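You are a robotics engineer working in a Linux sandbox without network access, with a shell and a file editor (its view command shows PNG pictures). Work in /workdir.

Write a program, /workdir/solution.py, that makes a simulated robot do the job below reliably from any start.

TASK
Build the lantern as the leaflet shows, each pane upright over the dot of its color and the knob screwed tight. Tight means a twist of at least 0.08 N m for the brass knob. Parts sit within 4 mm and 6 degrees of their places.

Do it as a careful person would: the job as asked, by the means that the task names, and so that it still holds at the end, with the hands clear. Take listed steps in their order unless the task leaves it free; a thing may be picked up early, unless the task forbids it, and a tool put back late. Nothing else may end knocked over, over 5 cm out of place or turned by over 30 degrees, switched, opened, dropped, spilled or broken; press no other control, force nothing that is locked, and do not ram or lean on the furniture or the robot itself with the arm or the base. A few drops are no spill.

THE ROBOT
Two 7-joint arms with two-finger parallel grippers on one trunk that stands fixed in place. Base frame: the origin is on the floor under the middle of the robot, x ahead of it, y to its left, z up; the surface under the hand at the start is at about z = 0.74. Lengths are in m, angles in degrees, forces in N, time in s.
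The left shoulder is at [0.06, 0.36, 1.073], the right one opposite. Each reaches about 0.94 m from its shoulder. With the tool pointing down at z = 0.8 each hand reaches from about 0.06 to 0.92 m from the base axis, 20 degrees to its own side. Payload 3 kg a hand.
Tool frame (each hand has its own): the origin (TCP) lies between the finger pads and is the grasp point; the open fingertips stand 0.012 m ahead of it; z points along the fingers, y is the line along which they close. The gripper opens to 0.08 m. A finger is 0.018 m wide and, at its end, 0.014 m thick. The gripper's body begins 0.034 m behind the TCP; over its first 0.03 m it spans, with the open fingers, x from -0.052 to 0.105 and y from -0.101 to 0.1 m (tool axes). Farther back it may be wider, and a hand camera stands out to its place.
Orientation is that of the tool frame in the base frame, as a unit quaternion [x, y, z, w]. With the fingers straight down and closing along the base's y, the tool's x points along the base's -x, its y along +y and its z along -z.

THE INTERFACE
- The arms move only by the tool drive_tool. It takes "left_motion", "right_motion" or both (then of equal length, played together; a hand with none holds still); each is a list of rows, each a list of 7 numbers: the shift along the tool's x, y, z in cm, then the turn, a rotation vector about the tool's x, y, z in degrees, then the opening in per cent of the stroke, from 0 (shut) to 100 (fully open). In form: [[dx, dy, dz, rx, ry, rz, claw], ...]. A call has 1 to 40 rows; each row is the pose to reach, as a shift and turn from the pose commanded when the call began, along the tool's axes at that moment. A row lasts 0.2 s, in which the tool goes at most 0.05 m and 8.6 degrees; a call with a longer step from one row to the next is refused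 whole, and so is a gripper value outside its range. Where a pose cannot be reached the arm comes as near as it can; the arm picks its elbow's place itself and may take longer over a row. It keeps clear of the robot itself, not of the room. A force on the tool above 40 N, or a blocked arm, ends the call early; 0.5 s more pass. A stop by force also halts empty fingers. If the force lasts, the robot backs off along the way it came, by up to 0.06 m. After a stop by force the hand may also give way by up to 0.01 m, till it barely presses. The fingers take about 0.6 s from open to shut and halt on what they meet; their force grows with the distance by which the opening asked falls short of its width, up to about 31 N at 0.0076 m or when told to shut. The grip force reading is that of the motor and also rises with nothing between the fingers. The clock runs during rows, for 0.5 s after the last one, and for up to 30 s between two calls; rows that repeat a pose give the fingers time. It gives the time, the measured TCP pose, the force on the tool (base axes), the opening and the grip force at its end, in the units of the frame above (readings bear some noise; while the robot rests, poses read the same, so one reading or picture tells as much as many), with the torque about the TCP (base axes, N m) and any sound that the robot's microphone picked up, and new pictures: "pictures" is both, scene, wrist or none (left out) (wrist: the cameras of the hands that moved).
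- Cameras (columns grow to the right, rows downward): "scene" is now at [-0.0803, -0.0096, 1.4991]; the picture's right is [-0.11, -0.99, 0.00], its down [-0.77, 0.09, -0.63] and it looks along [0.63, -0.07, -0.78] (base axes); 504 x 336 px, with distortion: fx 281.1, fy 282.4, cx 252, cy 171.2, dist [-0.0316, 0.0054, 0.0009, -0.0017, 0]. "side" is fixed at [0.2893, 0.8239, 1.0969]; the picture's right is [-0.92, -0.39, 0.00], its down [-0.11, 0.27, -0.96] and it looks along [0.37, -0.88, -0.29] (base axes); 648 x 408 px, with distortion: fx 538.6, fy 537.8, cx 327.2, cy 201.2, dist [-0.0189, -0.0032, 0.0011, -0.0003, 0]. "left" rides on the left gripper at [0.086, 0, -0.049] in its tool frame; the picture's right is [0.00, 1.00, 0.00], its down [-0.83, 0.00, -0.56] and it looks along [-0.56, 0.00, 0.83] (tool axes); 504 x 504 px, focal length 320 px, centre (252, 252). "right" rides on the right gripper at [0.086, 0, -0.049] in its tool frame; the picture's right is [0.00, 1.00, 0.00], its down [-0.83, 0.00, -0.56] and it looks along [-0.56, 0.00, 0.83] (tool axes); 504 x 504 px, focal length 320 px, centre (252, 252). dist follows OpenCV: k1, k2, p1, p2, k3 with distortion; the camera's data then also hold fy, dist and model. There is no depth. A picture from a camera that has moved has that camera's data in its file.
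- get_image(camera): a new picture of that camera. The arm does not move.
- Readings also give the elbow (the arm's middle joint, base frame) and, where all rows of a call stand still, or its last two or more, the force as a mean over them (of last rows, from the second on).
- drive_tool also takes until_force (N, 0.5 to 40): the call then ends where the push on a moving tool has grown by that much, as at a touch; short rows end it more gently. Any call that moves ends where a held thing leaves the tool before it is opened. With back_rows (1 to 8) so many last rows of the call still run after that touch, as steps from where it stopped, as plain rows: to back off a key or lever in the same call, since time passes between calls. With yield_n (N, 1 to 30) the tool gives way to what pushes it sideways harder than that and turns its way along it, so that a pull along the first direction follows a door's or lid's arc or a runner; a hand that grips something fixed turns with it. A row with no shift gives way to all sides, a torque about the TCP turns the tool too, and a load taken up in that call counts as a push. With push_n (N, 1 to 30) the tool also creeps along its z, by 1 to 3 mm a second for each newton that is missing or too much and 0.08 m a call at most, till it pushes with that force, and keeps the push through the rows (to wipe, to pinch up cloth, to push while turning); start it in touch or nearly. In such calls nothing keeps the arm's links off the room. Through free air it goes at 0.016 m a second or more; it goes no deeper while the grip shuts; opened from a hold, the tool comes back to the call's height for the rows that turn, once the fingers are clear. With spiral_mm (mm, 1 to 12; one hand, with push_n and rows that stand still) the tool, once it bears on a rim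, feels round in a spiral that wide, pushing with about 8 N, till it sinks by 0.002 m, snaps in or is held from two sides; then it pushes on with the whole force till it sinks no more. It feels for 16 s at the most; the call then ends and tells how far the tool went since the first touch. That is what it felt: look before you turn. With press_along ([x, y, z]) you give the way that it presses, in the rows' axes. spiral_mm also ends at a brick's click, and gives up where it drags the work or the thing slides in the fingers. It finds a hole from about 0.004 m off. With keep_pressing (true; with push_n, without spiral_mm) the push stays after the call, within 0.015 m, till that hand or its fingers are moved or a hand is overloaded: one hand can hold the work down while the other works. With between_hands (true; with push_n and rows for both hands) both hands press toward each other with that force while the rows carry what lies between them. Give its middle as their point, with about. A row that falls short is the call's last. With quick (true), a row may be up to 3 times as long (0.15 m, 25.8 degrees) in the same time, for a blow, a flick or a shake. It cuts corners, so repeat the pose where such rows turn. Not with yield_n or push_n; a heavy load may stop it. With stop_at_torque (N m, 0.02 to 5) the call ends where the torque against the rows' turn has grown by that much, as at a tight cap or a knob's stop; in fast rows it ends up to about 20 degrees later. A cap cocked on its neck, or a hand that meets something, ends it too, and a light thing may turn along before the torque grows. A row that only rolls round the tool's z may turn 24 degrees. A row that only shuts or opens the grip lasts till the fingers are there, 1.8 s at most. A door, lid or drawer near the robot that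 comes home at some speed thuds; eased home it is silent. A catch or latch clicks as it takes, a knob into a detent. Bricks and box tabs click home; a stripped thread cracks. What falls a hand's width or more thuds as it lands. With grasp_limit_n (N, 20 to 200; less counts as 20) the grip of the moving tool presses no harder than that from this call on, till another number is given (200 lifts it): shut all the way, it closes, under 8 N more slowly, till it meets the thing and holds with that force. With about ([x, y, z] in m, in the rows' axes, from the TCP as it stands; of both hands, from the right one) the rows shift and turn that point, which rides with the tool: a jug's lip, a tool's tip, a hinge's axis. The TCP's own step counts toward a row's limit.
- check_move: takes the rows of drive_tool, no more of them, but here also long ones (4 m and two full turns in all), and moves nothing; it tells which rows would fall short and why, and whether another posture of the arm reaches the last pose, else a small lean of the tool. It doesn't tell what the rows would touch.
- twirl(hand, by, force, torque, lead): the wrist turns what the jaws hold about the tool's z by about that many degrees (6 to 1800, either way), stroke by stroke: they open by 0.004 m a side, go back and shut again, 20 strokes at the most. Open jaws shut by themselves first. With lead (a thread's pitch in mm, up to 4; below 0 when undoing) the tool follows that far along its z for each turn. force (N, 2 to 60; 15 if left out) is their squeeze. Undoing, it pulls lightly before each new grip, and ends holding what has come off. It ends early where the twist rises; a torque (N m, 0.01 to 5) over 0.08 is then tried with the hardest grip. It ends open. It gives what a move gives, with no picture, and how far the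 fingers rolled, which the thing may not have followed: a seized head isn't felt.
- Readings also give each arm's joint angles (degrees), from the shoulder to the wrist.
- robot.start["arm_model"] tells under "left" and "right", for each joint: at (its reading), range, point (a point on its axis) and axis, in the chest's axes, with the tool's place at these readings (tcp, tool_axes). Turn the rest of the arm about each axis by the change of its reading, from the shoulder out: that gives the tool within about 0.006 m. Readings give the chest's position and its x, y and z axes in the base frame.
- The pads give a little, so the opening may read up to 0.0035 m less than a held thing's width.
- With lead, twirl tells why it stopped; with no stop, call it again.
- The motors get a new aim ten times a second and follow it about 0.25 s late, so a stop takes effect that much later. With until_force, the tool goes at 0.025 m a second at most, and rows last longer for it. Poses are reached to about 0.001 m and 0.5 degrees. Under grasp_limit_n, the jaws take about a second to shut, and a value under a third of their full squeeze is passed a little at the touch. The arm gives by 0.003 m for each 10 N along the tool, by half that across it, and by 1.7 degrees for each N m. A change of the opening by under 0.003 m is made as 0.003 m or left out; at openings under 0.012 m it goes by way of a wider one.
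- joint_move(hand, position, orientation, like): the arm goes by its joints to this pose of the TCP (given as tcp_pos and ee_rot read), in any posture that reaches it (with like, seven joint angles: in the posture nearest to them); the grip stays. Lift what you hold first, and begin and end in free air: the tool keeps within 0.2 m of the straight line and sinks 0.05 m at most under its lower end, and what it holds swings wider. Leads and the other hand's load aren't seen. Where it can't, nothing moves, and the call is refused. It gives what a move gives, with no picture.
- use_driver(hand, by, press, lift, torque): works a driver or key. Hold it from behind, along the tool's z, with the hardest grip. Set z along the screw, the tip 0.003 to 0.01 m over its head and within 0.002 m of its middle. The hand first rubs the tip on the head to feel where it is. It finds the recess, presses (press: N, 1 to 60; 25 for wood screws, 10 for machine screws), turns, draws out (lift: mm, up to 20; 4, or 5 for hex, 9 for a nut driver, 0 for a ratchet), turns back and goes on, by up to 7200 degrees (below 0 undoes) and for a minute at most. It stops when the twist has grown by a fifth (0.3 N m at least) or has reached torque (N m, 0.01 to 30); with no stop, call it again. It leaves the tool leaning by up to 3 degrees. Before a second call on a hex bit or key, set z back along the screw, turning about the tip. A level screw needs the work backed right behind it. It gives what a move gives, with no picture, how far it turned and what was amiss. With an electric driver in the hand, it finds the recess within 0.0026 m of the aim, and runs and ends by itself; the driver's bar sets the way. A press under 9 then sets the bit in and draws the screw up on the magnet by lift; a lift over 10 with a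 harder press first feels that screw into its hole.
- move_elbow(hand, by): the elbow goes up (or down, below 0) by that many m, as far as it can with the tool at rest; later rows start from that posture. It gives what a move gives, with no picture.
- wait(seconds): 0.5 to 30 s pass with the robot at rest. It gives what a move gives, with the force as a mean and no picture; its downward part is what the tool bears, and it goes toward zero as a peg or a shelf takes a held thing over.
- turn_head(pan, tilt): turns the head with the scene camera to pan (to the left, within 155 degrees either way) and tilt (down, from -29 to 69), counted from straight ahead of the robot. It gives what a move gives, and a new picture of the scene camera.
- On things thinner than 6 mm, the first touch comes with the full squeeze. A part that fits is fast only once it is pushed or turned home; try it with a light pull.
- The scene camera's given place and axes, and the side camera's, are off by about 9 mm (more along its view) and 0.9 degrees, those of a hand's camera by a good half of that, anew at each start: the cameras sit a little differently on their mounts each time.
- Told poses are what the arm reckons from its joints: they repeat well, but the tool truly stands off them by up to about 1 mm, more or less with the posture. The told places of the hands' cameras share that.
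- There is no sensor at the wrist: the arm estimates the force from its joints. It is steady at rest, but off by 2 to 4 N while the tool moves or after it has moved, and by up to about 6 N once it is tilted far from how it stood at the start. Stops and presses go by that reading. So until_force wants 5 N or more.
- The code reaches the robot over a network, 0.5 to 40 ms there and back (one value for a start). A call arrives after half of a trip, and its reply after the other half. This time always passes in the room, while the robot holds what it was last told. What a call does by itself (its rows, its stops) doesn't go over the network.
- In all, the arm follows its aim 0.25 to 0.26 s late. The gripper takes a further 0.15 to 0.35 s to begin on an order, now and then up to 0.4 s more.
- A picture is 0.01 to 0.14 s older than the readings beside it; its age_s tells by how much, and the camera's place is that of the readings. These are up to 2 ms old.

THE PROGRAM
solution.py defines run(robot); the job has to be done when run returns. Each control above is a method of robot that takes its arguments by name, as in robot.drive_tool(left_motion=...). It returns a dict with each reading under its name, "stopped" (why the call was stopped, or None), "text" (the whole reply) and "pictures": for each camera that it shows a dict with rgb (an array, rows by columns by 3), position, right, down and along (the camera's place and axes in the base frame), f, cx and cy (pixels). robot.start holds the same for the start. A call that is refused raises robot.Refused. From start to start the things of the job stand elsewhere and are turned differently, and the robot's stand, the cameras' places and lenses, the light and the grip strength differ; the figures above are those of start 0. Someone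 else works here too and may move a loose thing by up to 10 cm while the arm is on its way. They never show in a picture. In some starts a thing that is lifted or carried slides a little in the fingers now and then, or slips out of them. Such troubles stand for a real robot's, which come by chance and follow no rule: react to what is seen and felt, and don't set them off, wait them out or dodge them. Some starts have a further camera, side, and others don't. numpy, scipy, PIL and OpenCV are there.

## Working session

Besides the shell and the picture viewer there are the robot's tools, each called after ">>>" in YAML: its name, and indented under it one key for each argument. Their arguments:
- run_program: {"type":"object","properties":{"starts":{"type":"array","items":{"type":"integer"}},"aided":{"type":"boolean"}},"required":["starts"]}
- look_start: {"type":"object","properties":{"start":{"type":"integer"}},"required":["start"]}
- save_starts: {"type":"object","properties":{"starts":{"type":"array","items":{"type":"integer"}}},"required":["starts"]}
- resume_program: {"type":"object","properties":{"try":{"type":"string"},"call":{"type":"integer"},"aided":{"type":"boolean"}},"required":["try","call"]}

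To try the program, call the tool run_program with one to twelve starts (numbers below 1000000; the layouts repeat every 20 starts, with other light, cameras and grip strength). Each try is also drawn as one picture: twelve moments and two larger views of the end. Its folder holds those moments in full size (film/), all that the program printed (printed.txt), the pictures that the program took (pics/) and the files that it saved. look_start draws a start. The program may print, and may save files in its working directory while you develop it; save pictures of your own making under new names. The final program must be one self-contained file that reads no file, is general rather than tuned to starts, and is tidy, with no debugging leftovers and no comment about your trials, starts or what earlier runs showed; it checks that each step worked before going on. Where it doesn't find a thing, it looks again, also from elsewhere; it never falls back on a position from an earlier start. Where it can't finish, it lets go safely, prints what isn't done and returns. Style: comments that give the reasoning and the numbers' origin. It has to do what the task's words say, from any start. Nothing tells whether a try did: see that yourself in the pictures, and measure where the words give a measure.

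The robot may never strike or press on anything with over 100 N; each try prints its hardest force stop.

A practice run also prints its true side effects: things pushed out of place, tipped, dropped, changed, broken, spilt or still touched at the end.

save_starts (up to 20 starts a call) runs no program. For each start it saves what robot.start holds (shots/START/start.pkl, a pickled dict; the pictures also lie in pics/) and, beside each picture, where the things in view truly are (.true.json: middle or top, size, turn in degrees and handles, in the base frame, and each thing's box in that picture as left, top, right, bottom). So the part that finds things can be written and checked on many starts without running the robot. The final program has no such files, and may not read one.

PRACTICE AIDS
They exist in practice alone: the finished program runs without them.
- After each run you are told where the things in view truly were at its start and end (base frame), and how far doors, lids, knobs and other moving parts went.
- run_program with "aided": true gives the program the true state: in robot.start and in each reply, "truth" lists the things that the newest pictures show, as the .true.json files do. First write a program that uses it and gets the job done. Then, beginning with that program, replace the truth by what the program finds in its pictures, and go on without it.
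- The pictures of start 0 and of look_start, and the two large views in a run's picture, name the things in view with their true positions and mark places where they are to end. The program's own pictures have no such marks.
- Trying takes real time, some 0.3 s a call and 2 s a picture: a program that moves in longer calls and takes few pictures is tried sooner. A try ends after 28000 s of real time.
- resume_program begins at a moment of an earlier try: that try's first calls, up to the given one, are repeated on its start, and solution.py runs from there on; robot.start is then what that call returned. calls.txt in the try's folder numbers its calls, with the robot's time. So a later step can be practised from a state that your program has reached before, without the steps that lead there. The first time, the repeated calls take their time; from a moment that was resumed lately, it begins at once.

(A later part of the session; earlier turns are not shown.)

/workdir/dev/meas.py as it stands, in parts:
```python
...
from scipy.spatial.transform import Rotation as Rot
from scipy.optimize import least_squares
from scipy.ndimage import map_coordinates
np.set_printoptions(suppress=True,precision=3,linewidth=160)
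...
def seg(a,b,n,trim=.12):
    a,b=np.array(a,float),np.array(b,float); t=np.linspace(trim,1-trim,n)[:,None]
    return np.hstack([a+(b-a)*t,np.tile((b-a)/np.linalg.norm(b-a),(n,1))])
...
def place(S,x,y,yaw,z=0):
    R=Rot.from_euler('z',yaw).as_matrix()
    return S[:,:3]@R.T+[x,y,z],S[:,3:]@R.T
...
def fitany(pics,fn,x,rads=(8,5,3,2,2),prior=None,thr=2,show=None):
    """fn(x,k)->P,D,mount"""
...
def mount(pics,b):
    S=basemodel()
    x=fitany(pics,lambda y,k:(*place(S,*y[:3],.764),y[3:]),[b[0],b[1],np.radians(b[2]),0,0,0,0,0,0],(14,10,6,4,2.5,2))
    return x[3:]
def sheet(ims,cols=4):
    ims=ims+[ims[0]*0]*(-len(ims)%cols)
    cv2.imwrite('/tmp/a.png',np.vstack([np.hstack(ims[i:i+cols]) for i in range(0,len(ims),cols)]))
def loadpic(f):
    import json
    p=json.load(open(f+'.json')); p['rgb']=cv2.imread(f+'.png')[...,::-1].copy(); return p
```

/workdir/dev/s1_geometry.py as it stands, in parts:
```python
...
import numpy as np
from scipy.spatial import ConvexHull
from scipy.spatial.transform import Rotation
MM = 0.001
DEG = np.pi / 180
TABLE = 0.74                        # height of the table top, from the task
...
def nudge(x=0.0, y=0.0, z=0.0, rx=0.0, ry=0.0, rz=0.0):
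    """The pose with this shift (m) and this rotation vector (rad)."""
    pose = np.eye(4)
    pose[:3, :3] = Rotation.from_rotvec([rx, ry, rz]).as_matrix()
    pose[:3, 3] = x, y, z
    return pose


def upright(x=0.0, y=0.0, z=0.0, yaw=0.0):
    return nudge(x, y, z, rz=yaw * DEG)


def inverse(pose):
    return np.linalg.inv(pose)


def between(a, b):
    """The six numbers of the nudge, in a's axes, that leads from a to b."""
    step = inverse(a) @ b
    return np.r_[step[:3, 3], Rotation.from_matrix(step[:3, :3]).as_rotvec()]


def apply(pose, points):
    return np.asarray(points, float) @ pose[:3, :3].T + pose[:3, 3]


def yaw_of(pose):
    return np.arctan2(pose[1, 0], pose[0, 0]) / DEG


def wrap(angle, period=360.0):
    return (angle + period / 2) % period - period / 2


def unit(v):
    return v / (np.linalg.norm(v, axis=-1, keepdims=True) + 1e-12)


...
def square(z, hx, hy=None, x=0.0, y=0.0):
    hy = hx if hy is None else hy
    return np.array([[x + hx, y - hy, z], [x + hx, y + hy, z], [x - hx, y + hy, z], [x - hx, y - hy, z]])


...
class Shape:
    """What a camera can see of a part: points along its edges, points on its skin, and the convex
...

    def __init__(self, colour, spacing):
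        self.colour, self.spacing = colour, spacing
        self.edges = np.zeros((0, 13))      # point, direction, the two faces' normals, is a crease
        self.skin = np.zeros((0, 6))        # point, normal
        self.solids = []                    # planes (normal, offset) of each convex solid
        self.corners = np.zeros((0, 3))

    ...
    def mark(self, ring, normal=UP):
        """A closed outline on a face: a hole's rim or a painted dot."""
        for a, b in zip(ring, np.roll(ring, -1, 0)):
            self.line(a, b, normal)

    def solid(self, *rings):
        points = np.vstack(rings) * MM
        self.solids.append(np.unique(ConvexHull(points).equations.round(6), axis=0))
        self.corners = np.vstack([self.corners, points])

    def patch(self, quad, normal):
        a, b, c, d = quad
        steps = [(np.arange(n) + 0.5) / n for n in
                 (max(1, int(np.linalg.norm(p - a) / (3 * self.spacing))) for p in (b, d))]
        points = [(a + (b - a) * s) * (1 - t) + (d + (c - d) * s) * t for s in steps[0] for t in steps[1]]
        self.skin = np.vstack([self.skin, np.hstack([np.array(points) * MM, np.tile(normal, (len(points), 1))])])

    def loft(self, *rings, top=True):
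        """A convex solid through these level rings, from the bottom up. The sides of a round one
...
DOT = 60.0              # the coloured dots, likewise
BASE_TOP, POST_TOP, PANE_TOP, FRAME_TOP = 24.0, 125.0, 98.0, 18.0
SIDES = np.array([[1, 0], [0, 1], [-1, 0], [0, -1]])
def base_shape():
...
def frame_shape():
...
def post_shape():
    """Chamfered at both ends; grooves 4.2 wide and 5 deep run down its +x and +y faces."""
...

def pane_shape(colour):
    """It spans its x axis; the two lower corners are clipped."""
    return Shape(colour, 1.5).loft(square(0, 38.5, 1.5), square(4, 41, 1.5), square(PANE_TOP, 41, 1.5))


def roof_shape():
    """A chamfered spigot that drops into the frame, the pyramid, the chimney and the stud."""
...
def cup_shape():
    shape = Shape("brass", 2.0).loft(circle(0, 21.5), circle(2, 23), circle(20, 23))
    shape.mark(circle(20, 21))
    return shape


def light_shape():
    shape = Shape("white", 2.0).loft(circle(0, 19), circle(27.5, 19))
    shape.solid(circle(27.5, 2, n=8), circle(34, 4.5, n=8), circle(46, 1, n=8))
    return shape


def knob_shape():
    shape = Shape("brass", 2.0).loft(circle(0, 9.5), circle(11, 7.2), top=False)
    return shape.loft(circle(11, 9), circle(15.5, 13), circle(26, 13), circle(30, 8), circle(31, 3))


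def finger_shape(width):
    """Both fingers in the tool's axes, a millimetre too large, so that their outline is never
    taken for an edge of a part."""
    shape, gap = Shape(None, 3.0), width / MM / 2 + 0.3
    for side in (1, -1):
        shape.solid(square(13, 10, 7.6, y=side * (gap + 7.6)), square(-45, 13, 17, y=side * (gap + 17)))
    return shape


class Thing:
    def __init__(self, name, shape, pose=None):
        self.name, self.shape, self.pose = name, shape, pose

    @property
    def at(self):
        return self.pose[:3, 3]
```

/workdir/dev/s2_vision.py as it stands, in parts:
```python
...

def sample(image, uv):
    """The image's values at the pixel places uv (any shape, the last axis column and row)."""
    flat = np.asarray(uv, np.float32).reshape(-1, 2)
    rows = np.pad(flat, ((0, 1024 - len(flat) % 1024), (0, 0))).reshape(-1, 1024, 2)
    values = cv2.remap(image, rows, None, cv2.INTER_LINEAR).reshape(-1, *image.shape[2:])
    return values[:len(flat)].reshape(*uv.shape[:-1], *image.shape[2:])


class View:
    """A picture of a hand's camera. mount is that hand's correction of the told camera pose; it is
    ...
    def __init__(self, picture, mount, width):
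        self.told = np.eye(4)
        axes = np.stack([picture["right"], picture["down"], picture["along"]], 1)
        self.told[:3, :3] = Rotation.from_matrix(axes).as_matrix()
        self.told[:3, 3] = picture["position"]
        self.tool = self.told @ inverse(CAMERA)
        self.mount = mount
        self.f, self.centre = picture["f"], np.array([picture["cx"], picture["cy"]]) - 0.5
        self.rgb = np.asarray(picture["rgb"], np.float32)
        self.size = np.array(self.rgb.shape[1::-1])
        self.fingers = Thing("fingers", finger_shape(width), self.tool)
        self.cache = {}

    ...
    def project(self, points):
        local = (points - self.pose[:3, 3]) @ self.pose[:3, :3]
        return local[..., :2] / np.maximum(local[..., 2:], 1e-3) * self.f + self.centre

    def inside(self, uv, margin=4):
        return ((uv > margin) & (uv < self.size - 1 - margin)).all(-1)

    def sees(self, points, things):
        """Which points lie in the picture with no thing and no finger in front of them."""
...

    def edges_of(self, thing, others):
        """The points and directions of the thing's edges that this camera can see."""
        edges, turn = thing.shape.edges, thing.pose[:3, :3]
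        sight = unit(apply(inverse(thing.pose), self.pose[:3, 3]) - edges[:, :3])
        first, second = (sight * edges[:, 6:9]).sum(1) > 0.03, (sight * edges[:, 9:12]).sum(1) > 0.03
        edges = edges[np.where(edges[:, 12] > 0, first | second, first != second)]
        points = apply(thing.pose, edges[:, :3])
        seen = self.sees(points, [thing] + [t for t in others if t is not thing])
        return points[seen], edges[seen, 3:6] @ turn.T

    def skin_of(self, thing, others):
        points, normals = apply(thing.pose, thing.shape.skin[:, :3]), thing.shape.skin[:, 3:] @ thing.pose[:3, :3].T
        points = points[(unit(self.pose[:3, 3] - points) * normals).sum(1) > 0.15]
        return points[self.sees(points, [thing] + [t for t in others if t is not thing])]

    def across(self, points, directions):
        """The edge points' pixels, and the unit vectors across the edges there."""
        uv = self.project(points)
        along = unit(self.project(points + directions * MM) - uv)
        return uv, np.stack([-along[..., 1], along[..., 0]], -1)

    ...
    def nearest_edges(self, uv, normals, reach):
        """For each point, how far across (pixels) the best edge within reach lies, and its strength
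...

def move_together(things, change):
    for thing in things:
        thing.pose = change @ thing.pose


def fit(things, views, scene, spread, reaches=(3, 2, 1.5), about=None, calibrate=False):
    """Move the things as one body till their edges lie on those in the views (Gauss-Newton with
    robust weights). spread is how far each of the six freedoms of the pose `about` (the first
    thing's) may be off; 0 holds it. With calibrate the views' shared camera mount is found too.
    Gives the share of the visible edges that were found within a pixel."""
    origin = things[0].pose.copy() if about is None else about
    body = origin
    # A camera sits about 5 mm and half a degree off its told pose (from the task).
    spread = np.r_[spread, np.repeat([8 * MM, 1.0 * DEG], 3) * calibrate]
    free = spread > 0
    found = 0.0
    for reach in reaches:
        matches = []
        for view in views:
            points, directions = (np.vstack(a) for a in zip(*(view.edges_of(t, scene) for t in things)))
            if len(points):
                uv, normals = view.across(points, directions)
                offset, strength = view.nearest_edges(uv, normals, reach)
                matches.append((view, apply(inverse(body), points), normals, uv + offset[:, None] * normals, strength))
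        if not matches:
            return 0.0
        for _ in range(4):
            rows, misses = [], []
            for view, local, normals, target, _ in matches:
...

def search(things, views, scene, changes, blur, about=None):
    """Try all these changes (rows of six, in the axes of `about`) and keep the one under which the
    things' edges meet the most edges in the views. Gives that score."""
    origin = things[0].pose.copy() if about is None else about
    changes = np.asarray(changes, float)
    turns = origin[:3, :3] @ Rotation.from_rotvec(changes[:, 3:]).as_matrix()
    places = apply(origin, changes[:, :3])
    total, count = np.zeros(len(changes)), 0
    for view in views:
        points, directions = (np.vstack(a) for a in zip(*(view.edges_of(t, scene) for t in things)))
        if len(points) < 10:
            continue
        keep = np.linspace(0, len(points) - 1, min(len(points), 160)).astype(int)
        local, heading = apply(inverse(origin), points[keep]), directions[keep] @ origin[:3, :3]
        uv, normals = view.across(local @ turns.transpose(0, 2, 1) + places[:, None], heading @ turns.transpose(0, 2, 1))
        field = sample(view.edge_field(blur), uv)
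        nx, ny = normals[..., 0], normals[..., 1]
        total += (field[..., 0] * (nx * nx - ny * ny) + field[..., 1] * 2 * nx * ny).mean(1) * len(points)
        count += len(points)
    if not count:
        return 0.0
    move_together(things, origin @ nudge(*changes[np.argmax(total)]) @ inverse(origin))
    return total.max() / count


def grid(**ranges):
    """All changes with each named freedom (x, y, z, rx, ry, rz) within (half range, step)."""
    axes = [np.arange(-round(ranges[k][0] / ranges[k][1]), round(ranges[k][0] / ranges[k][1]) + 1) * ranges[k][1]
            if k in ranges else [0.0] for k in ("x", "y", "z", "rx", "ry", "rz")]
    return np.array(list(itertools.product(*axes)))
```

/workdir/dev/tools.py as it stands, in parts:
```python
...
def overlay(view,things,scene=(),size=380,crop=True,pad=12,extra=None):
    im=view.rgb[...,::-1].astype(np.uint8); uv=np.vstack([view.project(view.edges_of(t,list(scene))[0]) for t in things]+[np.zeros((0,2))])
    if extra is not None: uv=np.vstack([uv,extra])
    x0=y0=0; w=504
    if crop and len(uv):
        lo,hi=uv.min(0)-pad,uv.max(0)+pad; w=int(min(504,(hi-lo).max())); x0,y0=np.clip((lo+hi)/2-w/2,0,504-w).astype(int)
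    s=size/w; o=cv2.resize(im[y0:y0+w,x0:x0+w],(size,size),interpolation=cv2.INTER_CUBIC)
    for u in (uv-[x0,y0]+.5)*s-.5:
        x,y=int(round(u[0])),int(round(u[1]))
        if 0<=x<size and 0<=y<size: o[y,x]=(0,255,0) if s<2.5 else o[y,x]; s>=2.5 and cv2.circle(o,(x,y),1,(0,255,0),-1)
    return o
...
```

```bash
cd /workdir; python3 - <<'E'
s=open('dev/s1_geometry.py').read()
s=s.replace('''def finger_shape(''','''def block_shape(hx, hy, height):
    return Shape("light wood", 3.0).loft(square(0, hx, hy), square(height, hx, hy))


def finger_shape(''')
open('dev/s1_geometry.py','w').write(s)
E
cat >> dev/tools.py <<'E'
def true_things(truth):
    S={'lantern base':base_shape,'top frame':frame_shape,'copper roof':roof_shape,'brass cup':cup_shape,'battery tea light':light_shape,'brass knob':knob_shape,'grooved post':post_shape,
       'post block':lambda:block_shape(100,30,20),'pane block':lambda:block_shape(55,80,18)}
    out=[];seen=set()
    for t in truth:
        k=(t['name'],tuple(t['centre']))
        if k in seen or t['name']=='leaflet': continue
        seen.add(k)
        sh=pane_shape(t['name'].split()[0]) if t['name'].endswith(' pane') else S[t['name']]()
        out.append(Thing(t['name'],sh,upright(*t['centre'][:2],t['foot_top_z'][0],t['yaw'])))
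    return out
E
cat > /tmp/c.py <<'E'
exec(open('/workdir/dev/tools.py').read())
import collections, matplotlib
E
python3 -c "import matplotlib" 2>&1 | tail -1
cat > /tmp/c.py <<'E'
exec(open('/workdir/dev/tools.py').read())
import collections,json
D=collections.defaultdict(list); ims=[]
for s in (1,2,3,5,7,10,13,17):
    rec=pickle.load(open(f'runs/006_start{s}/rec.pkl','rb'))
    things=true_things([t for r in rec if 'truth' in r for t in r['truth']])
    M={h:pickle.load(open(f'/tmp/mount_{s}_{h}.pkl','rb')) for h in('left','right')}
    for r in rec[:12]:
        v=View(r['pic'],M[r['h']],.08)
        G=np.array([[x,y,TABLE] for x in np.arange(.4,.75,.01) for y in np.arange(-.55,.55,.01)])
        G=G[v.sees(G,things)]; L=np.log(cv2.GaussianBlur(v.rgb,(0,0),.7)+8); tab=np.median(sample(L,v.project(G)),0)
        def feat(P):
            c=sample(L,v.project(P))-tab
            return np.c_[c[:,0]-c[:,1],c[:,1]-c[:,2],c.mean(1)]
        D['table'].append(feat(G[::5]))
        if r['tag']=='survey' and r is rec[2]: print(s,np.exp(tab)-8); 
        for t in things:
            P=v.skin_of(t,things)
            if len(P): D[t.name].append(feat(P))
        b=[t for t in things if t.name=='lantern base'][0]
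        P=apply(b.pose,np.c_[SIDES*DOT,np.full(4,24)]*MM)
        for k in range(4):
            if v.sees(P[k:k+1],things)[0] and r['tag']=='base': D['dot%d'%k].append(feat(P[k:k+1]))
        if s==5 and r['tag']=='survey': ims.append(overlay(v,things,things,504,False))
plot=np.full((504,1008,3),30,np.uint8); rng=np.random.default_rng(0)
col={'table':(200,150,100),'lantern base':(40,70,140),'top frame':(40,70,140),'grooved post':(140,200,230),'post block':(140,200,230),'pane block':(140,200,230),'copper roof':(0,110,255),'brass cup':(0,200,200),'brass knob':(255,0,255),'battery tea light':(255,255,255),'red heart pane':(120,120,255),'blue flower pane':(255,60,60),'green fir pane':(0,255,0),'yellow star pane':(150,255,200)}
for k,v in D.items():
    v=np.vstack(v); print('%-18s'%k,*[np.percentile(v[:,i],[5,25,50,75,95]) for i in range(3)])
    if k in col:
        for p in v[rng.integers(0,len(v),1200)]:
            for x,y in ((150+p[0]*350,380-p[1]*250),(504+100+(p[0]+p[1])*200,200-p[2]*200)):
                if 0<=x<1008 and 0<=y<504: plot[int(y),int(x)]=col[k]
cv2.imwrite('/tmp/a.png',np.vstack([np.hstack(ims[2:4]),plot]))
E
python3 /tmp/c.py
```

```text
ModuleNotFoundError: No module named 'matplotlib'
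1 [133.03 138.91 136.5 ]
2 [127.22 127.68 125.88]
3 [140.05 142.49 139.28]
5 [109.34 113.25 111.58]
7 [138.83 139.45 137.72]
10 [111.39 111.92 108.96]
13 [117.94 120.02 117.08]
17 [138.19 141.56 139.64]
table              [-0.01 -0.01 -0.    0.    0.04] [-0.02 -0.01 -0.    0.    0.05] [-0.4  -0.14 -0.    0.1   0.2 ]
lantern base       [0.15 0.27 0.29 0.31 0.33] [0.11 0.24 0.27 0.29 0.38] [-1.09 -0.71 -0.57 -0.47 -0.34]
brass cup          [0.07 0.18 0.22 0.29 0.46] [0.16 0.49 0.75 0.95 1.65] [-1.2  -0.9  -0.72 -0.53  0.02]
grooved post       [0.18 0.23 0.26 0.29 0.34] [0.24 0.36 0.4  0.44 0.54] [-1.03 -0.56 -0.33 -0.14  0.05]
top frame          [0.21 0.24 0.26 0.29 0.32] [0.15 0.18 0.21 0.24 0.28] [-0.67 -0.54 -0.45 -0.37 -0.27]
post block         [0.08 0.2  0.21 0.23 0.26] [0.08 0.32 0.34 0.36 0.4 ] [-0.67 -0.34 -0.17  0.06  0.23]
battery tea light  [0.03 0.05 0.05 0.06 0.08] [0.06 0.09 0.1  0.12 0.13] [-0.41 -0.22 -0.06  0.21  0.49]
red heart pane     [0.2  0.31 0.35 0.47 0.87] [0.   0.03 0.07 0.14 0.25] [-0.98 -0.67 -0.41 -0.17  0.09]
yellow star pane   [0.08 0.11 0.13 0.16 0.22] [0.27 0.35 0.38 0.43 1.  ] [-0.42 -0.11  0.04  0.18  0.32]
green fir pane     [-0.3  -0.13 -0.1  -0.04  0.12] [0.1  0.18 0.2  0.26 0.49] [-0.98 -0.62 -0.35 -0.15  0.05]
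blue flower pane   [-0.15 -0.06 -0.01  0.05  0.15] [-0.32 -0.15 -0.1  -0.04  0.13] [-0.88 -0.6  -0.33 -0.13  0.12]
copper roof        [0.2  0.41 0.49 0.53 0.56] [0.14 0.36 0.45 0.49 0.53] [-0.74 -0.56 -0.44 -0.14  0.28]
brass knob         [0.09 0.2  0.24 0.26 0.28] [0.23 0.6  0.81 0.89 0.95] [-0.99 -0.5  -0.38 -0.26  0.2 ]
pane block         [0.09 0.2  0.22 0.24 0.27] [0.11 0.3  0.34 0.37 0.41] [-0.9  -0.59 -0.38 -0.14  0.1 ]
dot0               [0.2  0.21 0.21 0.21 0.22] [1.02 1.07 1.12 1.15 1.17] [-0.23 -0.16 -0.1  -0.06  0.03]
dot1               [-0.57 -0.55 -0.54 -0.52 -0.5 ] [0.49 0.5  0.51 0.52 0.54] [-0.6  -0.47 -0.41 -0.36 -0.26]
dot2               [-0.38 -0.36 -0.34 -0.32 -0.28] [-0.51 -0.49 -0.48 -0.47 -0.44] [-0.44 -0.34 -0.28 -0.23 -0.16]
dot3               [0.86 0.92 0.95 0.96 0.99] [0.05 0.07 0.08 0.09 0.11] [-0.5  -0.41 -0.36 -0.31 -0.25]
```

View /tmp/a.png

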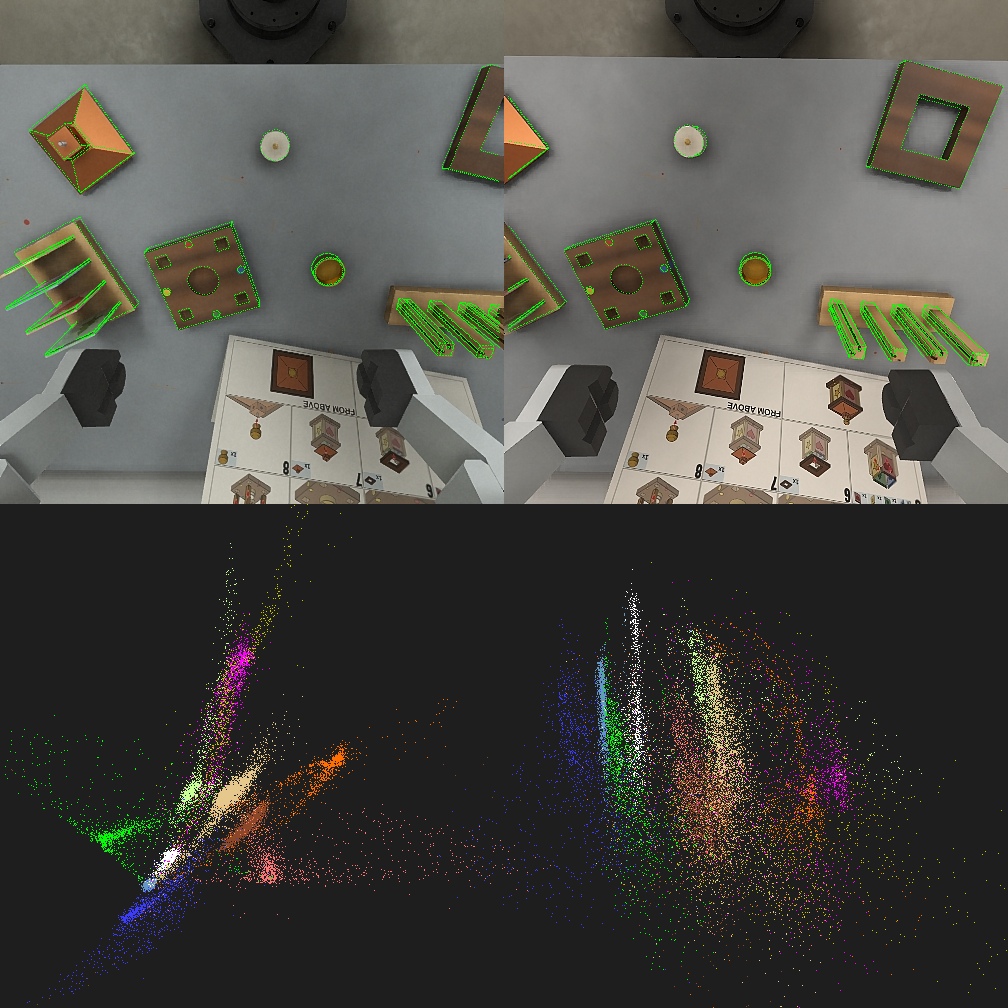

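```bash
cd /workdir; cat > /tmp/c.py <<'E'
import sys; sys.path.insert(0,'dev')
from meas import *
import meas
M,M0=pickle.load(open('/tmp/M.pkl','rb')); P2='runs/002_start0/pics/'; show=[]
def f(y,k):
    W,x0,z0,x1,z1=210,*y[3:]
    C=np.array([[x0,-W,z0],[x0,W,z0],[x1,W,z1],[x1,-W,z1]])/1e3
    return (*place(np.vstack([seg(C[i],C[(i+1)%4],40,.02) for i in range(4)]),*y[:3],.74),M0['right'])
pics=[loadpic(P2+n) for n in('003_right','006_right','008_right','012_right')]
print(fitany(pics,f,[.879,-.038,np.radians(-6),-96,0,30,263],(25,16,10,5,3,2),prior=np.array([1e-5,.01,.1,50,5,50,5]),show=show))
sheet(show)
for p in pics[:2]:
    L=np.log(p['rgb'].astype('f4')+8); print(L[200:206,200:206].mean((0,1))-L[40:60,200:240].mean((0,1)))
E
python3 /tmp/c.py
```

```text
   med res 0.25
[  0.879  -0.038  -0.103 -98.456   5.393  52.929 265.268]
[ 0.099 -0.356 -0.679]
[0.396 0.344 0.279]
```

View /tmp/a.png

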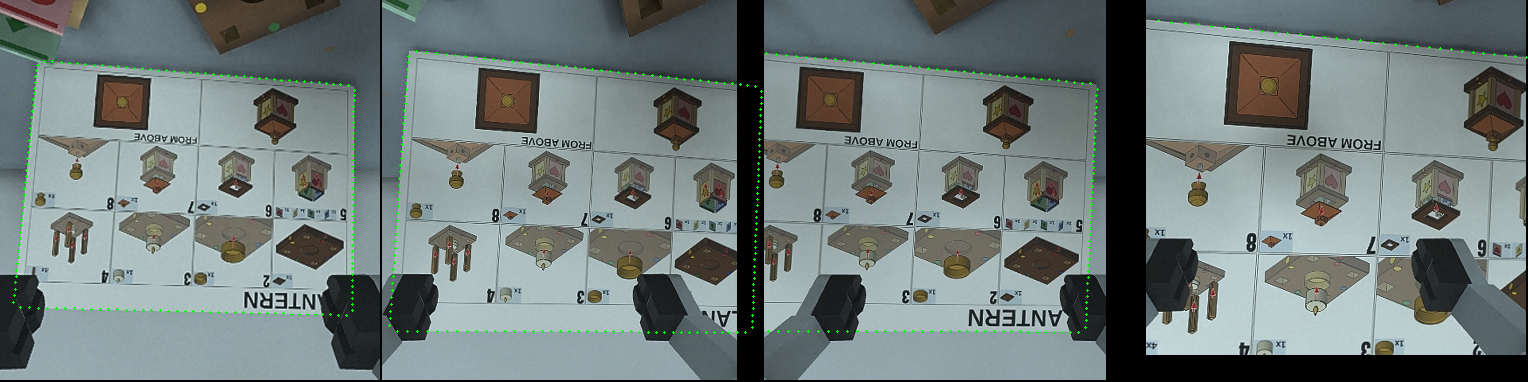

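```bash
cd /workdir; python3 - <<'E'
s=open('dev/s1_geometry.py').read()
s=s.replace('''from scipy.spatial import ConvexHull''','''from scipy.optimize import least_squares
from scipy.spatial import ConvexHull''')
s=s.replace('''    def __init__(self, colour, spacing):
        self.colour, self.spacing = colour, spacing
''','''    def __init__(self, spacing):
        self.spacing = spacing
''')
import re
s=re.sub(r'Shape\((?:"[a-z ]+"|colour|None), ',r'Shape(',s)
s=s.replace('def pane_shape(colour):','def pane_shape():')
s=s.replace('''def finger_shape(''','''def leaflet_shape():
    """A board of 420 x 300 that leans back by 30 degrees, away from -x."""
    foot, head = square(3, 2, 210, x=-97), square(264, 2, 210, x=54)
    shape, normal = Shape(6.0), np.array([-np.cos(30 * DEG), 0, 0.5])
    face = np.array([foot[2], foot[3], head[3], head[2]])
    shape.solid(foot, head, square(0, 2, 210, x=95))
    shape.mark(face, normal)
    shape.patch(face, normal)
    return shape


def finger_shape(''')
s=s.replace('''    def __init__(self, name, shape, pose=None):
        self.name, self.shape, self.pose = name, shape, pose
''','''    def __init__(self, name, shape, colours=(), pose=None):
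        self.name, self.shape, self.colours = name, shape, colours
        self.pose = upright(z=TABLE) if pose is None else pose
''')
open('dev/s1_geometry.py','w').write(s)

s=open('dev/s2_vision.py').read()
s=s.replace('Thing("fingers", finger_shape(width), self.tool)','Thing("fingers", finger_shape(width), pose=self.tool)')
s=s.replace('''

def sample(image''','''
# Each colour is a line in the plane (log red/green, log green/blue), counted from the table's own
# colour, which cancels the light and the white balance: its two ends and its width, as measured on
# the parts from shade to highlight. A pane's line runs from its pale glass to its printed picture.
COLOURS = {
    "dark wood": (0.24, 0.18, 0.32, 0.31, 0.04), "light wood": (0.20, 0.32, 0.30, 0.48, 0.035),
    "copper": (0.38, 0.33, 0.58, 0.55, 0.05), "brass": (0.19, 0.55, 0.33, 1.30, 0.07),
    "white": (0.045, 0.08, 0.07, 0.125, 0.028), "paper": (0.045, 0.06, 0.06, 0.10, 0.025),
    "red": (0.30, 0.08, 0.95, 0.07, 0.06), "yellow": (0.11, 0.33, 0.21, 1.12, 0.045),
    "green": (-0.08, 0.18, -0.54, 0.51, 0.05), "blue": (-0.03, -0.10, -0.34, -0.48, 0.04)}
PANE_COLOURS = ("red", "yellow", "green", "blue")


def sample(image''')
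s=s.replace('''

def move_together''','''
    def tints(self):
        """Each pixel's place in the colour plane. The table is the coolest large surface in view."""
        if "tints" not in self.cache:
            tints = -np.diff(np.log(cv2.GaussianBlur(self.rgb, (0, 0), 0.8) + 8), axis=2)
            uv = self.project(np.mgrid[0.25:0.8:0.008, -0.6:0.6:0.008, TABLE:TABLE:1j].reshape(3, -1).T)
            below = sample(cv2.GaussianBlur(tints, (0, 0), 2), uv[self.inside(uv)])
            warmth = below.sum(1)
            self.cache["tints"] = tints - np.median(below[warmth < np.percentile(warmth, 25) + 0.03], 0)
        return self.cache["tints"]

    def likeness(self, colours, uv):
        """How well the pixels uv match the best of these colours, from 0 to 1."""
        tints, best = sample(self.tints(), uv), 0.0
        for colour in colours:
            *ends, width = COLOURS[colour]
            offset, span = tints - ends[:2], np.subtract(ends[2:], ends[:2])
            offset = offset - np.clip(offset @ span / (span @ span), 0, 1)[..., None] * span
            best = np.maximum(best, np.exp(-0.5 * (offset ** 2).sum(-1) / width ** 2))
        return best


def move_together''')
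a=s.index('def fit('); b=s.index('def search(')
s=s[:a]+'''def fit(things, views, scene, spread, reaches=(3, 2, 1.5), about=None):
    """Move the things as one body till their edges lie on those in the views (Gauss-Newton with
    robust weights). spread is how far each of the six freedoms of the pose `about` (else the first
    thing's) may be off; 0 holds it. Gives the share of the visible edges found within a pixel."""
    body = origin = things[0].pose if about is None else about
    spread = np.asarray(spread, float)
    found = 0.0
    for reach in reaches:
        matches = []
        for view in views:
            points, directions = view.edges_of(things, scene)
            if len(points) >= 5:
                uv, normals = view.across(points, directions)
                offset, strength = view.nearest_edges(uv, normals, reach)
                matches.append((view, apply(inverse(body), points), normals, uv + offset[:, None] * normals, strength))
        if not matches:
            return 0.0
        strength = np.concatenate([match[4] for match in matches])
        for _ in range(4):
            rows, misses = [], []
            for view, local, normals, target, _ in matches:
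                to_camera = inverse(view.pose) @ body
                seen = apply(to_camera, local)
                misses.append(((target - view.project(apply(body, local))) * normals).sum(1))
                slope = np.c_[normals, -(normals * seen[:, :2]).sum(1) / seen[:, 2]] * view.f / seen[:, 2:]
                slope = slope @ to_camera[:3, :3]
                rows.append(np.hstack([slope, np.cross(local, slope)]))
            rows, miss = np.vstack(rows) * spread, np.concatenate(misses)
            weight = strength / (1 + (miss / (0.3 * reach)) ** 2) ** 2
            gone = between(origin, body) / np.where(spread > 0, spread, np.inf)
            step = np.linalg.solve(rows.T * weight @ rows + np.eye(6), rows.T @ (weight * miss) - gone)
            moved = body @ nudge(*step * spread)
            move_together(things, moved @ inverse(body))
            body = moved
        found = float(np.mean((np.abs(miss) < 1.0) & (strength > 0.3)))
    return found


'''+s[b:]
s=s.replace('''        points, directions = (np.vstack(a) for a in zip(*(view.edges_of(t, scene) for t in things)))
        if len(points) < 10''','''        points, directions = view.edges_of(things, scene)
        if len(points) < 10''')
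s=s.replace("origin = things[0].pose.copy() if","origin = things[0].pose if")
a=s.index('    def edges_of('); b=s.index('    def across(')
s=s[:a]+'''    def edges_of(self, things, scene):
        """The points and directions of the things' edges that this camera can see."""
        points, directions = [], []
        for thing in things:
            edges = thing.shape.edges
            sight = unit(apply(inverse(thing.pose), self.pose[:3, 3]) - edges[:, :3])
            first, second = (sight * edges[:, 6:9]).sum(1) > 0.03, (sight * edges[:, 9:12]).sum(1) > 0.03
            edges = edges[np.where(edges[:, 12] > 0, first | second, first != second)]
            points.append(apply(thing.pose, edges[:, :3]))
            directions.append(edges[:, 3:6] @ thing.pose[:3, :3].T)
        points, directions = np.vstack(points), np.vstack(directions)
        seen = self.sees(points, {*things, *scene})
        return points[seen], directions[seen]

    def skin_of(self, thing, scene):
        """The pixels of the thing's skin that this camera can see."""
        skin = thing.shape.skin
        sight = unit(apply(inverse(thing.pose), self.pose[:3, 3]) - skin[:, :3])
        points = apply(thing.pose, skin[(sight * skin[:, 3:]).sum(1) > 0.15, :3])
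        return self.project(points[self.sees(points, {thing, *scene})])

'''+s[b:]
s+='''

def colour_share(things, views, scene, colours=None):
    """The share of the things' visible skin that has their colour (or these colours)."""
    matches = [view.likeness(colours or thing.colours, view.skin_of(thing, scene)) > 0.25
               for view in views for thing in things]
    matches = np.concatenate(matches)
    return float(matches.mean()) if len(matches) >= 3 else 0.0


def level_at(thing):
    """A level pose at the thing's place: the axes in which it slides and turns on the table."""
    return upright(*apply(thing.pose, thing.shape.corners).mean(0)[:2], TABLE)


ON_TABLE = np.array([5 * MM, 5 * MM, 0, 0, 0, 5 * DEG])


def likely_places(things, views, scene, yaws, count=6):
    """Poses for level_at(things[0]) at which the things' bodies fill up with their colours, and the
    table round them does not. Each layer of 20 mm is looked up at its own height."""
    cell, corner, size = 4 * MM, np.array([0.10, -0.80]), (240, 400)
    cells = np.moveaxis(np.indices(size), 0, -1) * cell + corner
    skin = apply(inverse(level_at(things[0])), np.vstack([apply(t.pose, t.shape.skin[:, :3]) for t in things]))
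    layers = (skin[:, 2] // 0.02).clip(0)
    colours = {colour for thing in things for colour in thing.colours}
    maps = {}
    for layer in np.unique(layers):
        points = np.dstack([cells, np.full(size, TABLE + skin[layers == layer, 2].mean())])
        total, views_here = np.zeros(size), np.full(size, 0.3)
        for view in views:
            seen = view.sees(points.reshape(-1, 3), []).reshape(size)
            total[seen] += view.likeness(colours, view.project(points[seen]))
            views_here += seen
        maps[layer] = (total / views_here).astype(np.float32)

    half = int(np.linalg.norm(skin[:, :2], axis=1).max() / cell) + 6
    scores = []
    for yaw in yaws:
        index = np.round(apply(upright(yaw=yaw), skin)[:, :2] / cell).astype(int) + half
        footprint, score = np.zeros((2 * half + 1,) * 2, np.uint8), 0.0
        for layer, image in maps.items():
            kernel = np.zeros(footprint.shape, np.float32)
            np.add.at(kernel, tuple(index[layers == layer].T), 1 / len(skin))
            score = score + cv2.filter2D(image, -1, kernel, borderType=cv2.BORDER_CONSTANT)
        cv2.fillConvexPoly(footprint, cv2.convexHull(index[:, ::-1].astype(np.int32)), 1)
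        ring = np.float32(cv2.dilate(footprint, np.ones((11, 11))) - cv2.dilate(footprint, np.ones((5, 5))))
        scores.append(score - cv2.filter2D(maps[min(maps)], -1, ring / ring.sum(), borderType=cv2.BORDER_CONSTANT))
    scores = np.array(scores)
    for other in scene:
        # No two things stand in the same spot.
        outline = np.round((apply(other.pose, other.shape.corners)[:, :2] - corner) / cell).astype(np.int32)
        scores *= cv2.fillConvexPoly(np.ones(size, np.uint8), cv2.convexHull(outline[:, ::-1].copy()), 0)
    best = scores.max()
    for _ in range(count):
        k, i, j = np.unravel_index(np.argmax(scores), scores.shape)
        if scores[k, i, j] < max(0.1, 0.4 * best):
            return
        yield upright(*cells[i, j], TABLE, yaws[k])
        scores[max(0, k - 1):k + 2, max(0, i - 4):i + 5, max(0, j - 4):j + 5] = 0


def locate(things, views, scene, yaws, height=0.0):
    """Look for the things, as one body, anywhere on the table and turned by any of these yaws, and
    leave them at the best place. height is how far the cameras may be off along their view. Gives
    the quality: the share of edges found times the share of skin of the right colour."""
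    others = [thing for thing in scene if thing not in things]
    origin, start = level_at(things[0]), [thing.pose for thing in things]
    turn = (10 * DEG, 2.5 * DEG) if len(yaws) > 1 else (0, 1)
    best, best_poses = 0.0, start
    for place in list(likely_places(things, views, others, yaws)):
        for thing, pose in zip(things, start):
            thing.pose = place @ inverse(origin) @ pose
        search(things, views, others, grid(x=(15 * MM, 3 * MM), y=(15 * MM, 3 * MM), rz=turn), 1.8, level_at(things[0]))
        spread = ON_TABLE * [1, 1, 0, 0, 0, len(yaws) > 1] + [0, 0, height, 0, 0, 0]
        quality = fit(things, views, others, spread, (4, 3, 2, 1.5), level_at(things[0]))
        quality *= colour_share(things, views, [*others, *things])
        if quality > best:
            best, best_poses = quality, [thing.pose for thing in things]
    for thing, pose in zip(things, best_poses):
        thing.pose = pose
    return best


def calibrate(base, views, scene):
    """Find how this hand's camera truly sits, from views of the base: only the right mount makes
    the base stand level on the table, at one and the same place, in all of them. Gives the
    largest disagreement that is left (m)."""
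    top, sightings = nudge(z=BASE_TOP * MM), []
    for view in views:
        copy = Thing(base.name, base.shape, base.colours, base.pose)
        search([copy], [view], scene, grid(x=(0.024, 0.003), y=(0.024, 0.003), z=(0.018, 0.006)), 2.5)
        if fit([copy], [view], scene, np.repeat([0.01, 1.5 * DEG], 3), (5, 3, 2, 1.5), copy.pose @ top) < 0.6:
            return np.inf
        sightings.append(inverse(view.pose) @ copy.pose @ top)

    def misfit(x):
        stands = upright(x[0], x[1], TABLE, x[2]) @ top
        # The arm is off by about 0.7 mm; a picture tells a tilt to 0.35 and a turn to 0.12 degrees.
        rows = [between(stands, view.told @ nudge(*x[3:]) @ seen) / np.r_[[0.7 * MM] * 3, np.array([0.35, 0.35, 0.12]) * DEG]
                for view, seen in zip(views, sightings)]
        return np.concatenate(rows + [x[3:] / np.repeat([8 * MM, 0.6 * DEG], 3)])

    x = least_squares(misfit, [*base.at[:2], yaw_of(base.pose), 0, 0, 0, 0, 0, 0], x_scale="jac").x
    left = np.abs(misfit(x)[:-6].reshape(-1, 6)[:, :3]).max() * 0.7 * MM
    views[0].mount[:], base.pose = nudge(*x[3:]), upright(x[0], x[1], TABLE, x[2])
    return left
'''
open('dev/s2_vision.py','w').write(s)
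s=open('dev/tools.py').read()
s=s.replace("np.vstack([view.project(view.edges_of(t,list(scene))[0]) for t in things]+[np.zeros((0,2))])","view.project(view.edges_of(things,scene)[0])")
s=s.replace("pane_shape(t['name'].split()[0])","pane_shape()").replace("Thing(t['name'],sh,upright","Thing(t['name'],sh,(),upright")
open('dev/tools.py','w').write(s)
E
cat > /tmp/c.py <<'E'
exec(open('/workdir/dev/tools.py').read())
ims=[]
for s in map(int,sys.argv[1:]):
    t0=time.time()
    rec=pickle.load(open(f'runs/006_start{s}/rec.pkl','rb'))[:12]
    T={t.name:t for t in true_things([t for r in rec if 'truth' in r for t in r['truth']])}
    M={h:np.eye(4) for h in('left','right')}
    V=[View(r['pic'],M[r['h']],.08) for r in rec]; SV=[v for v,r in zip(V,rec) if r['tag']=='survey']
    base=Thing('lantern base',base_shape(),('dark wood',))
    q=locate([base],[V[2]],[],range(0,90,15),.01); out='%d base %.2f '%(s,q)
    for h in('right','left'):
        e=calibrate(base,[v for v,r in zip(V,rec) if r['h']==h and r['tag']=='base'],[]); m=between(np.eye(4),M[h])
        out+=' | %.1f %s %s'%(e*1000,np.round(m[:3]*1000,1),np.round(m[3:]/DEG,2))
    print(out,(base.at-T['lantern base'].at)[:2]*1000,'%.1fs'%(time.time()-t0))
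    scene=[base]; out=''
    leaf=[Thing('leaflet',leaflet_shape(),('paper',))]
    pb=[Thing('post block',block_shape(100,30,20),('light wood',))]+[Thing('post',post_shape(),('light wood',),upright(x*MM,0,TABLE+.005)) for x in(-75,-25,25,75)]
    nb=[Thing('pane block',block_shape(55,80,18),('light wood',))]+[Thing('pane',pane_shape(),PANE_COLOURS,upright(0,y*MM,TABLE+.005)) for y in(-60,-20,20,60)]
    for g,yaws in ((pb,range(0,180,10)),(nb,range(0,180,10)),(leaf,range(-40,41,5)),([Thing('top frame',frame_shape(),('dark wood',))],range(0,90,15)),([Thing('copper roof',roof_shape(),('copper',))],range(0,90,15)),
        ([Thing('brass cup',cup_shape(),('brass',))],[0]),([Thing('battery tea light',light_shape(),('white',))],[0]),([Thing('brass knob',knob_shape(),('brass',))],[0])):
        t0=time.time(); q=locate(g,SV,scene,yaws); scene+=g; t=T.get(g[0].name)
        out+=' %s %.2f %s %.1fs;'%(g[0].name[-5:],q,'%.1f/%.1f'%(np.linalg.norm(t.at-g[0].at)*1000,wrap(yaw_of(t.pose)-yaw_of(g[0].pose),90)*(len(yaws)>1)) if t else '',time.time()-t0)
    print('  ',out)
    ims.append(overlay(SV[3],scene,scene,400,False))
sheet(ims)
E
python3 /tmp/c.py 1 2 3 5 7 10 13 17
```

```text
1 base 0.87  | 0.7 [ 2.4 -1.8  0.8] [ 0.5  -0.44  0.21] | 1.9 [-1.5 -1.2 -1.5] [-0.21  0.68 -0.04] [1.28 0.52] 1.2s
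    block 0.64 2.3/-0.0 2.3s; block 0.59 1.6/-0.2 2.3s; aflet 0.56  1.8s; frame 0.98 1.3/-0.3 0.6s;  roof 0.82 1.3/0.7 0.9s; s cup 0.50 1.6/0.0 0.5s; light 0.77 2.1/0.0 0.3s;  knob 0.57 3.3/-0.0 0.2s;
2 base 0.93  | 0.4 [-2.4 -2.   9.7] [-0.04  0.43  0.29] | 0.8 [  2.2  -4.6 -18.8] [ 0.04  0.01 -0.24] [ 0.49 -1.47] 1.0s
    block 0.59 2.1/0.7 2.0s; block 0.59 1.7/-0.1 1.9s; aflet 0.40  2.1s; frame 0.95 2.0/0.5 0.6s;  roof 0.86 1.7/-0.1 0.7s; s cup 0.51 1.5/-0.0 0.4s; light 0.90 1.4/0.0 0.3s;  knob 0.69 1.5/0.0 0.2s;
3 base 0.86  | 0.6 [-3.2 -8.8 -2.7] [-0.13  0.12  0.35] | 0.4 [ 1.6 -5.5 -1.4] [-0.18  0.49 -0.17] [-0.53 -2.19] 1.0s
    block 0.58 2.4/0.4 2.0s; block 0.58 0.5/-0.2 2.3s; aflet 0.50  1.9s; frame 0.99 1.2/0.3 0.6s;  roof 0.61 1.4/0.5 1.1s; s cup 0.45 1.9/0.0 0.4s; light 0.70 0.9/-0.0 0.4s;  knob 0.52 0.5/0.0 0.3s;
5 base 0.83  | 1.4 [  3.9  -0.3 -10.3] [ 0.25  0.09 -0.28] | 1.4 [ 1.3 -0.8  2.4] [ 0.29  0.08 -0.56] [ 0.27 -0.86] 1.2s
    block 0.66  2.2s; block 0.67 3.3/0.2 2.1s; aflet 0.56  1.8s; frame 0.97 1.1/-0.1 0.7s;  roof 0.83 2.8/-0.3 1.0s; s cup 0.52 0.4/-0.0 0.5s; light 0.85 1.0/-0.0 0.4s;  knob 0.54 2.0/-0.0 0.2s;
7 base 0.88  | 1.4 [-1.   4.7  5.2] [0.49 0.21 0.1 ] | 2.0 [ 0.3 -0.2 -0.5] [-0.11 -0.02  0.16] [ 0.67 -0.81] 1.0s
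    block 0.61 2.9/-1.0 2.1s; block 0.76 1.1/0.6 1.7s; aflet 0.63  1.7s; frame 0.93 1.9/0.5 0.7s;  roof 0.83 2.2/0.0 0.6s; s cup 0.50 2.7/0.0 0.4s; light 0.68 0.5/-0.0 0.4s;  knob 0.59 0.4/0.0 0.2s;
10 base 0.82  | 0.4 [-1.2 -4.9 -1.5] [-0.04 -0.31 -0.4 ] | 0.8 [-4.3  1.8  5.8] [-0.38  0.21 -0.37] [ 1.35 -0.77] 0.9s
    block 0.57 1.4/-0.0 2.1s; block 0.52 1.1/-0.3 2.1s; aflet 0.30  1.9s; frame 0.90 1.8/0.2 0.8s;  roof 0.74 3.7/0.3 0.7s; s cup 0.49 0.8/0.0 0.5s; light 0.85 1.0/-0.0 0.3s;  knob 0.47 1.7/0.0 0.2s;
13 base 0.88  | 0.5 [ 4.  -4.6  2.3] [0.15 0.28 0.27] | 1.0 [ 8.1 -3.6  3.7] [-0.18  0.03  0.29] [-1.65  0.41] 1.0s
    block 0.58  2.1s; block 0.70 0.8/0.7 2.1s; aflet 0.20  1.9s; frame 0.78 3.6/-0.8 0.7s;  roof 0.85 1.3/-0.0 0.8s; s cup 0.57 1.4/0.0 0.5s; light 0.97 2.2/0.0 0.3s;  knob 0.62 1.0/0.0 0.2s;
17 base 0.80  | 0.7 [4.7 1.5 8. ] [-0.47  0.15  0.13] | 0.7 [  6.    1.8 -10.3] [-0.17 -0.39 -0.2 ] [0.99 1.05] 1.0s
    block 0.57 2.1/-0.1 2.1s; block 0.60 1.5/-0.1 2.2s; aflet 0.64  1.8s; frame 0.91 1.6/0.1 0.7s;  roof 0.51 1.4/0.1 1.0s; s cup 0.43 2.1/-0.0 0.5s; light 0.67 1.3/-0.0 0.4s;  knob 0.64 1.9/-0.0 0.2s;
```

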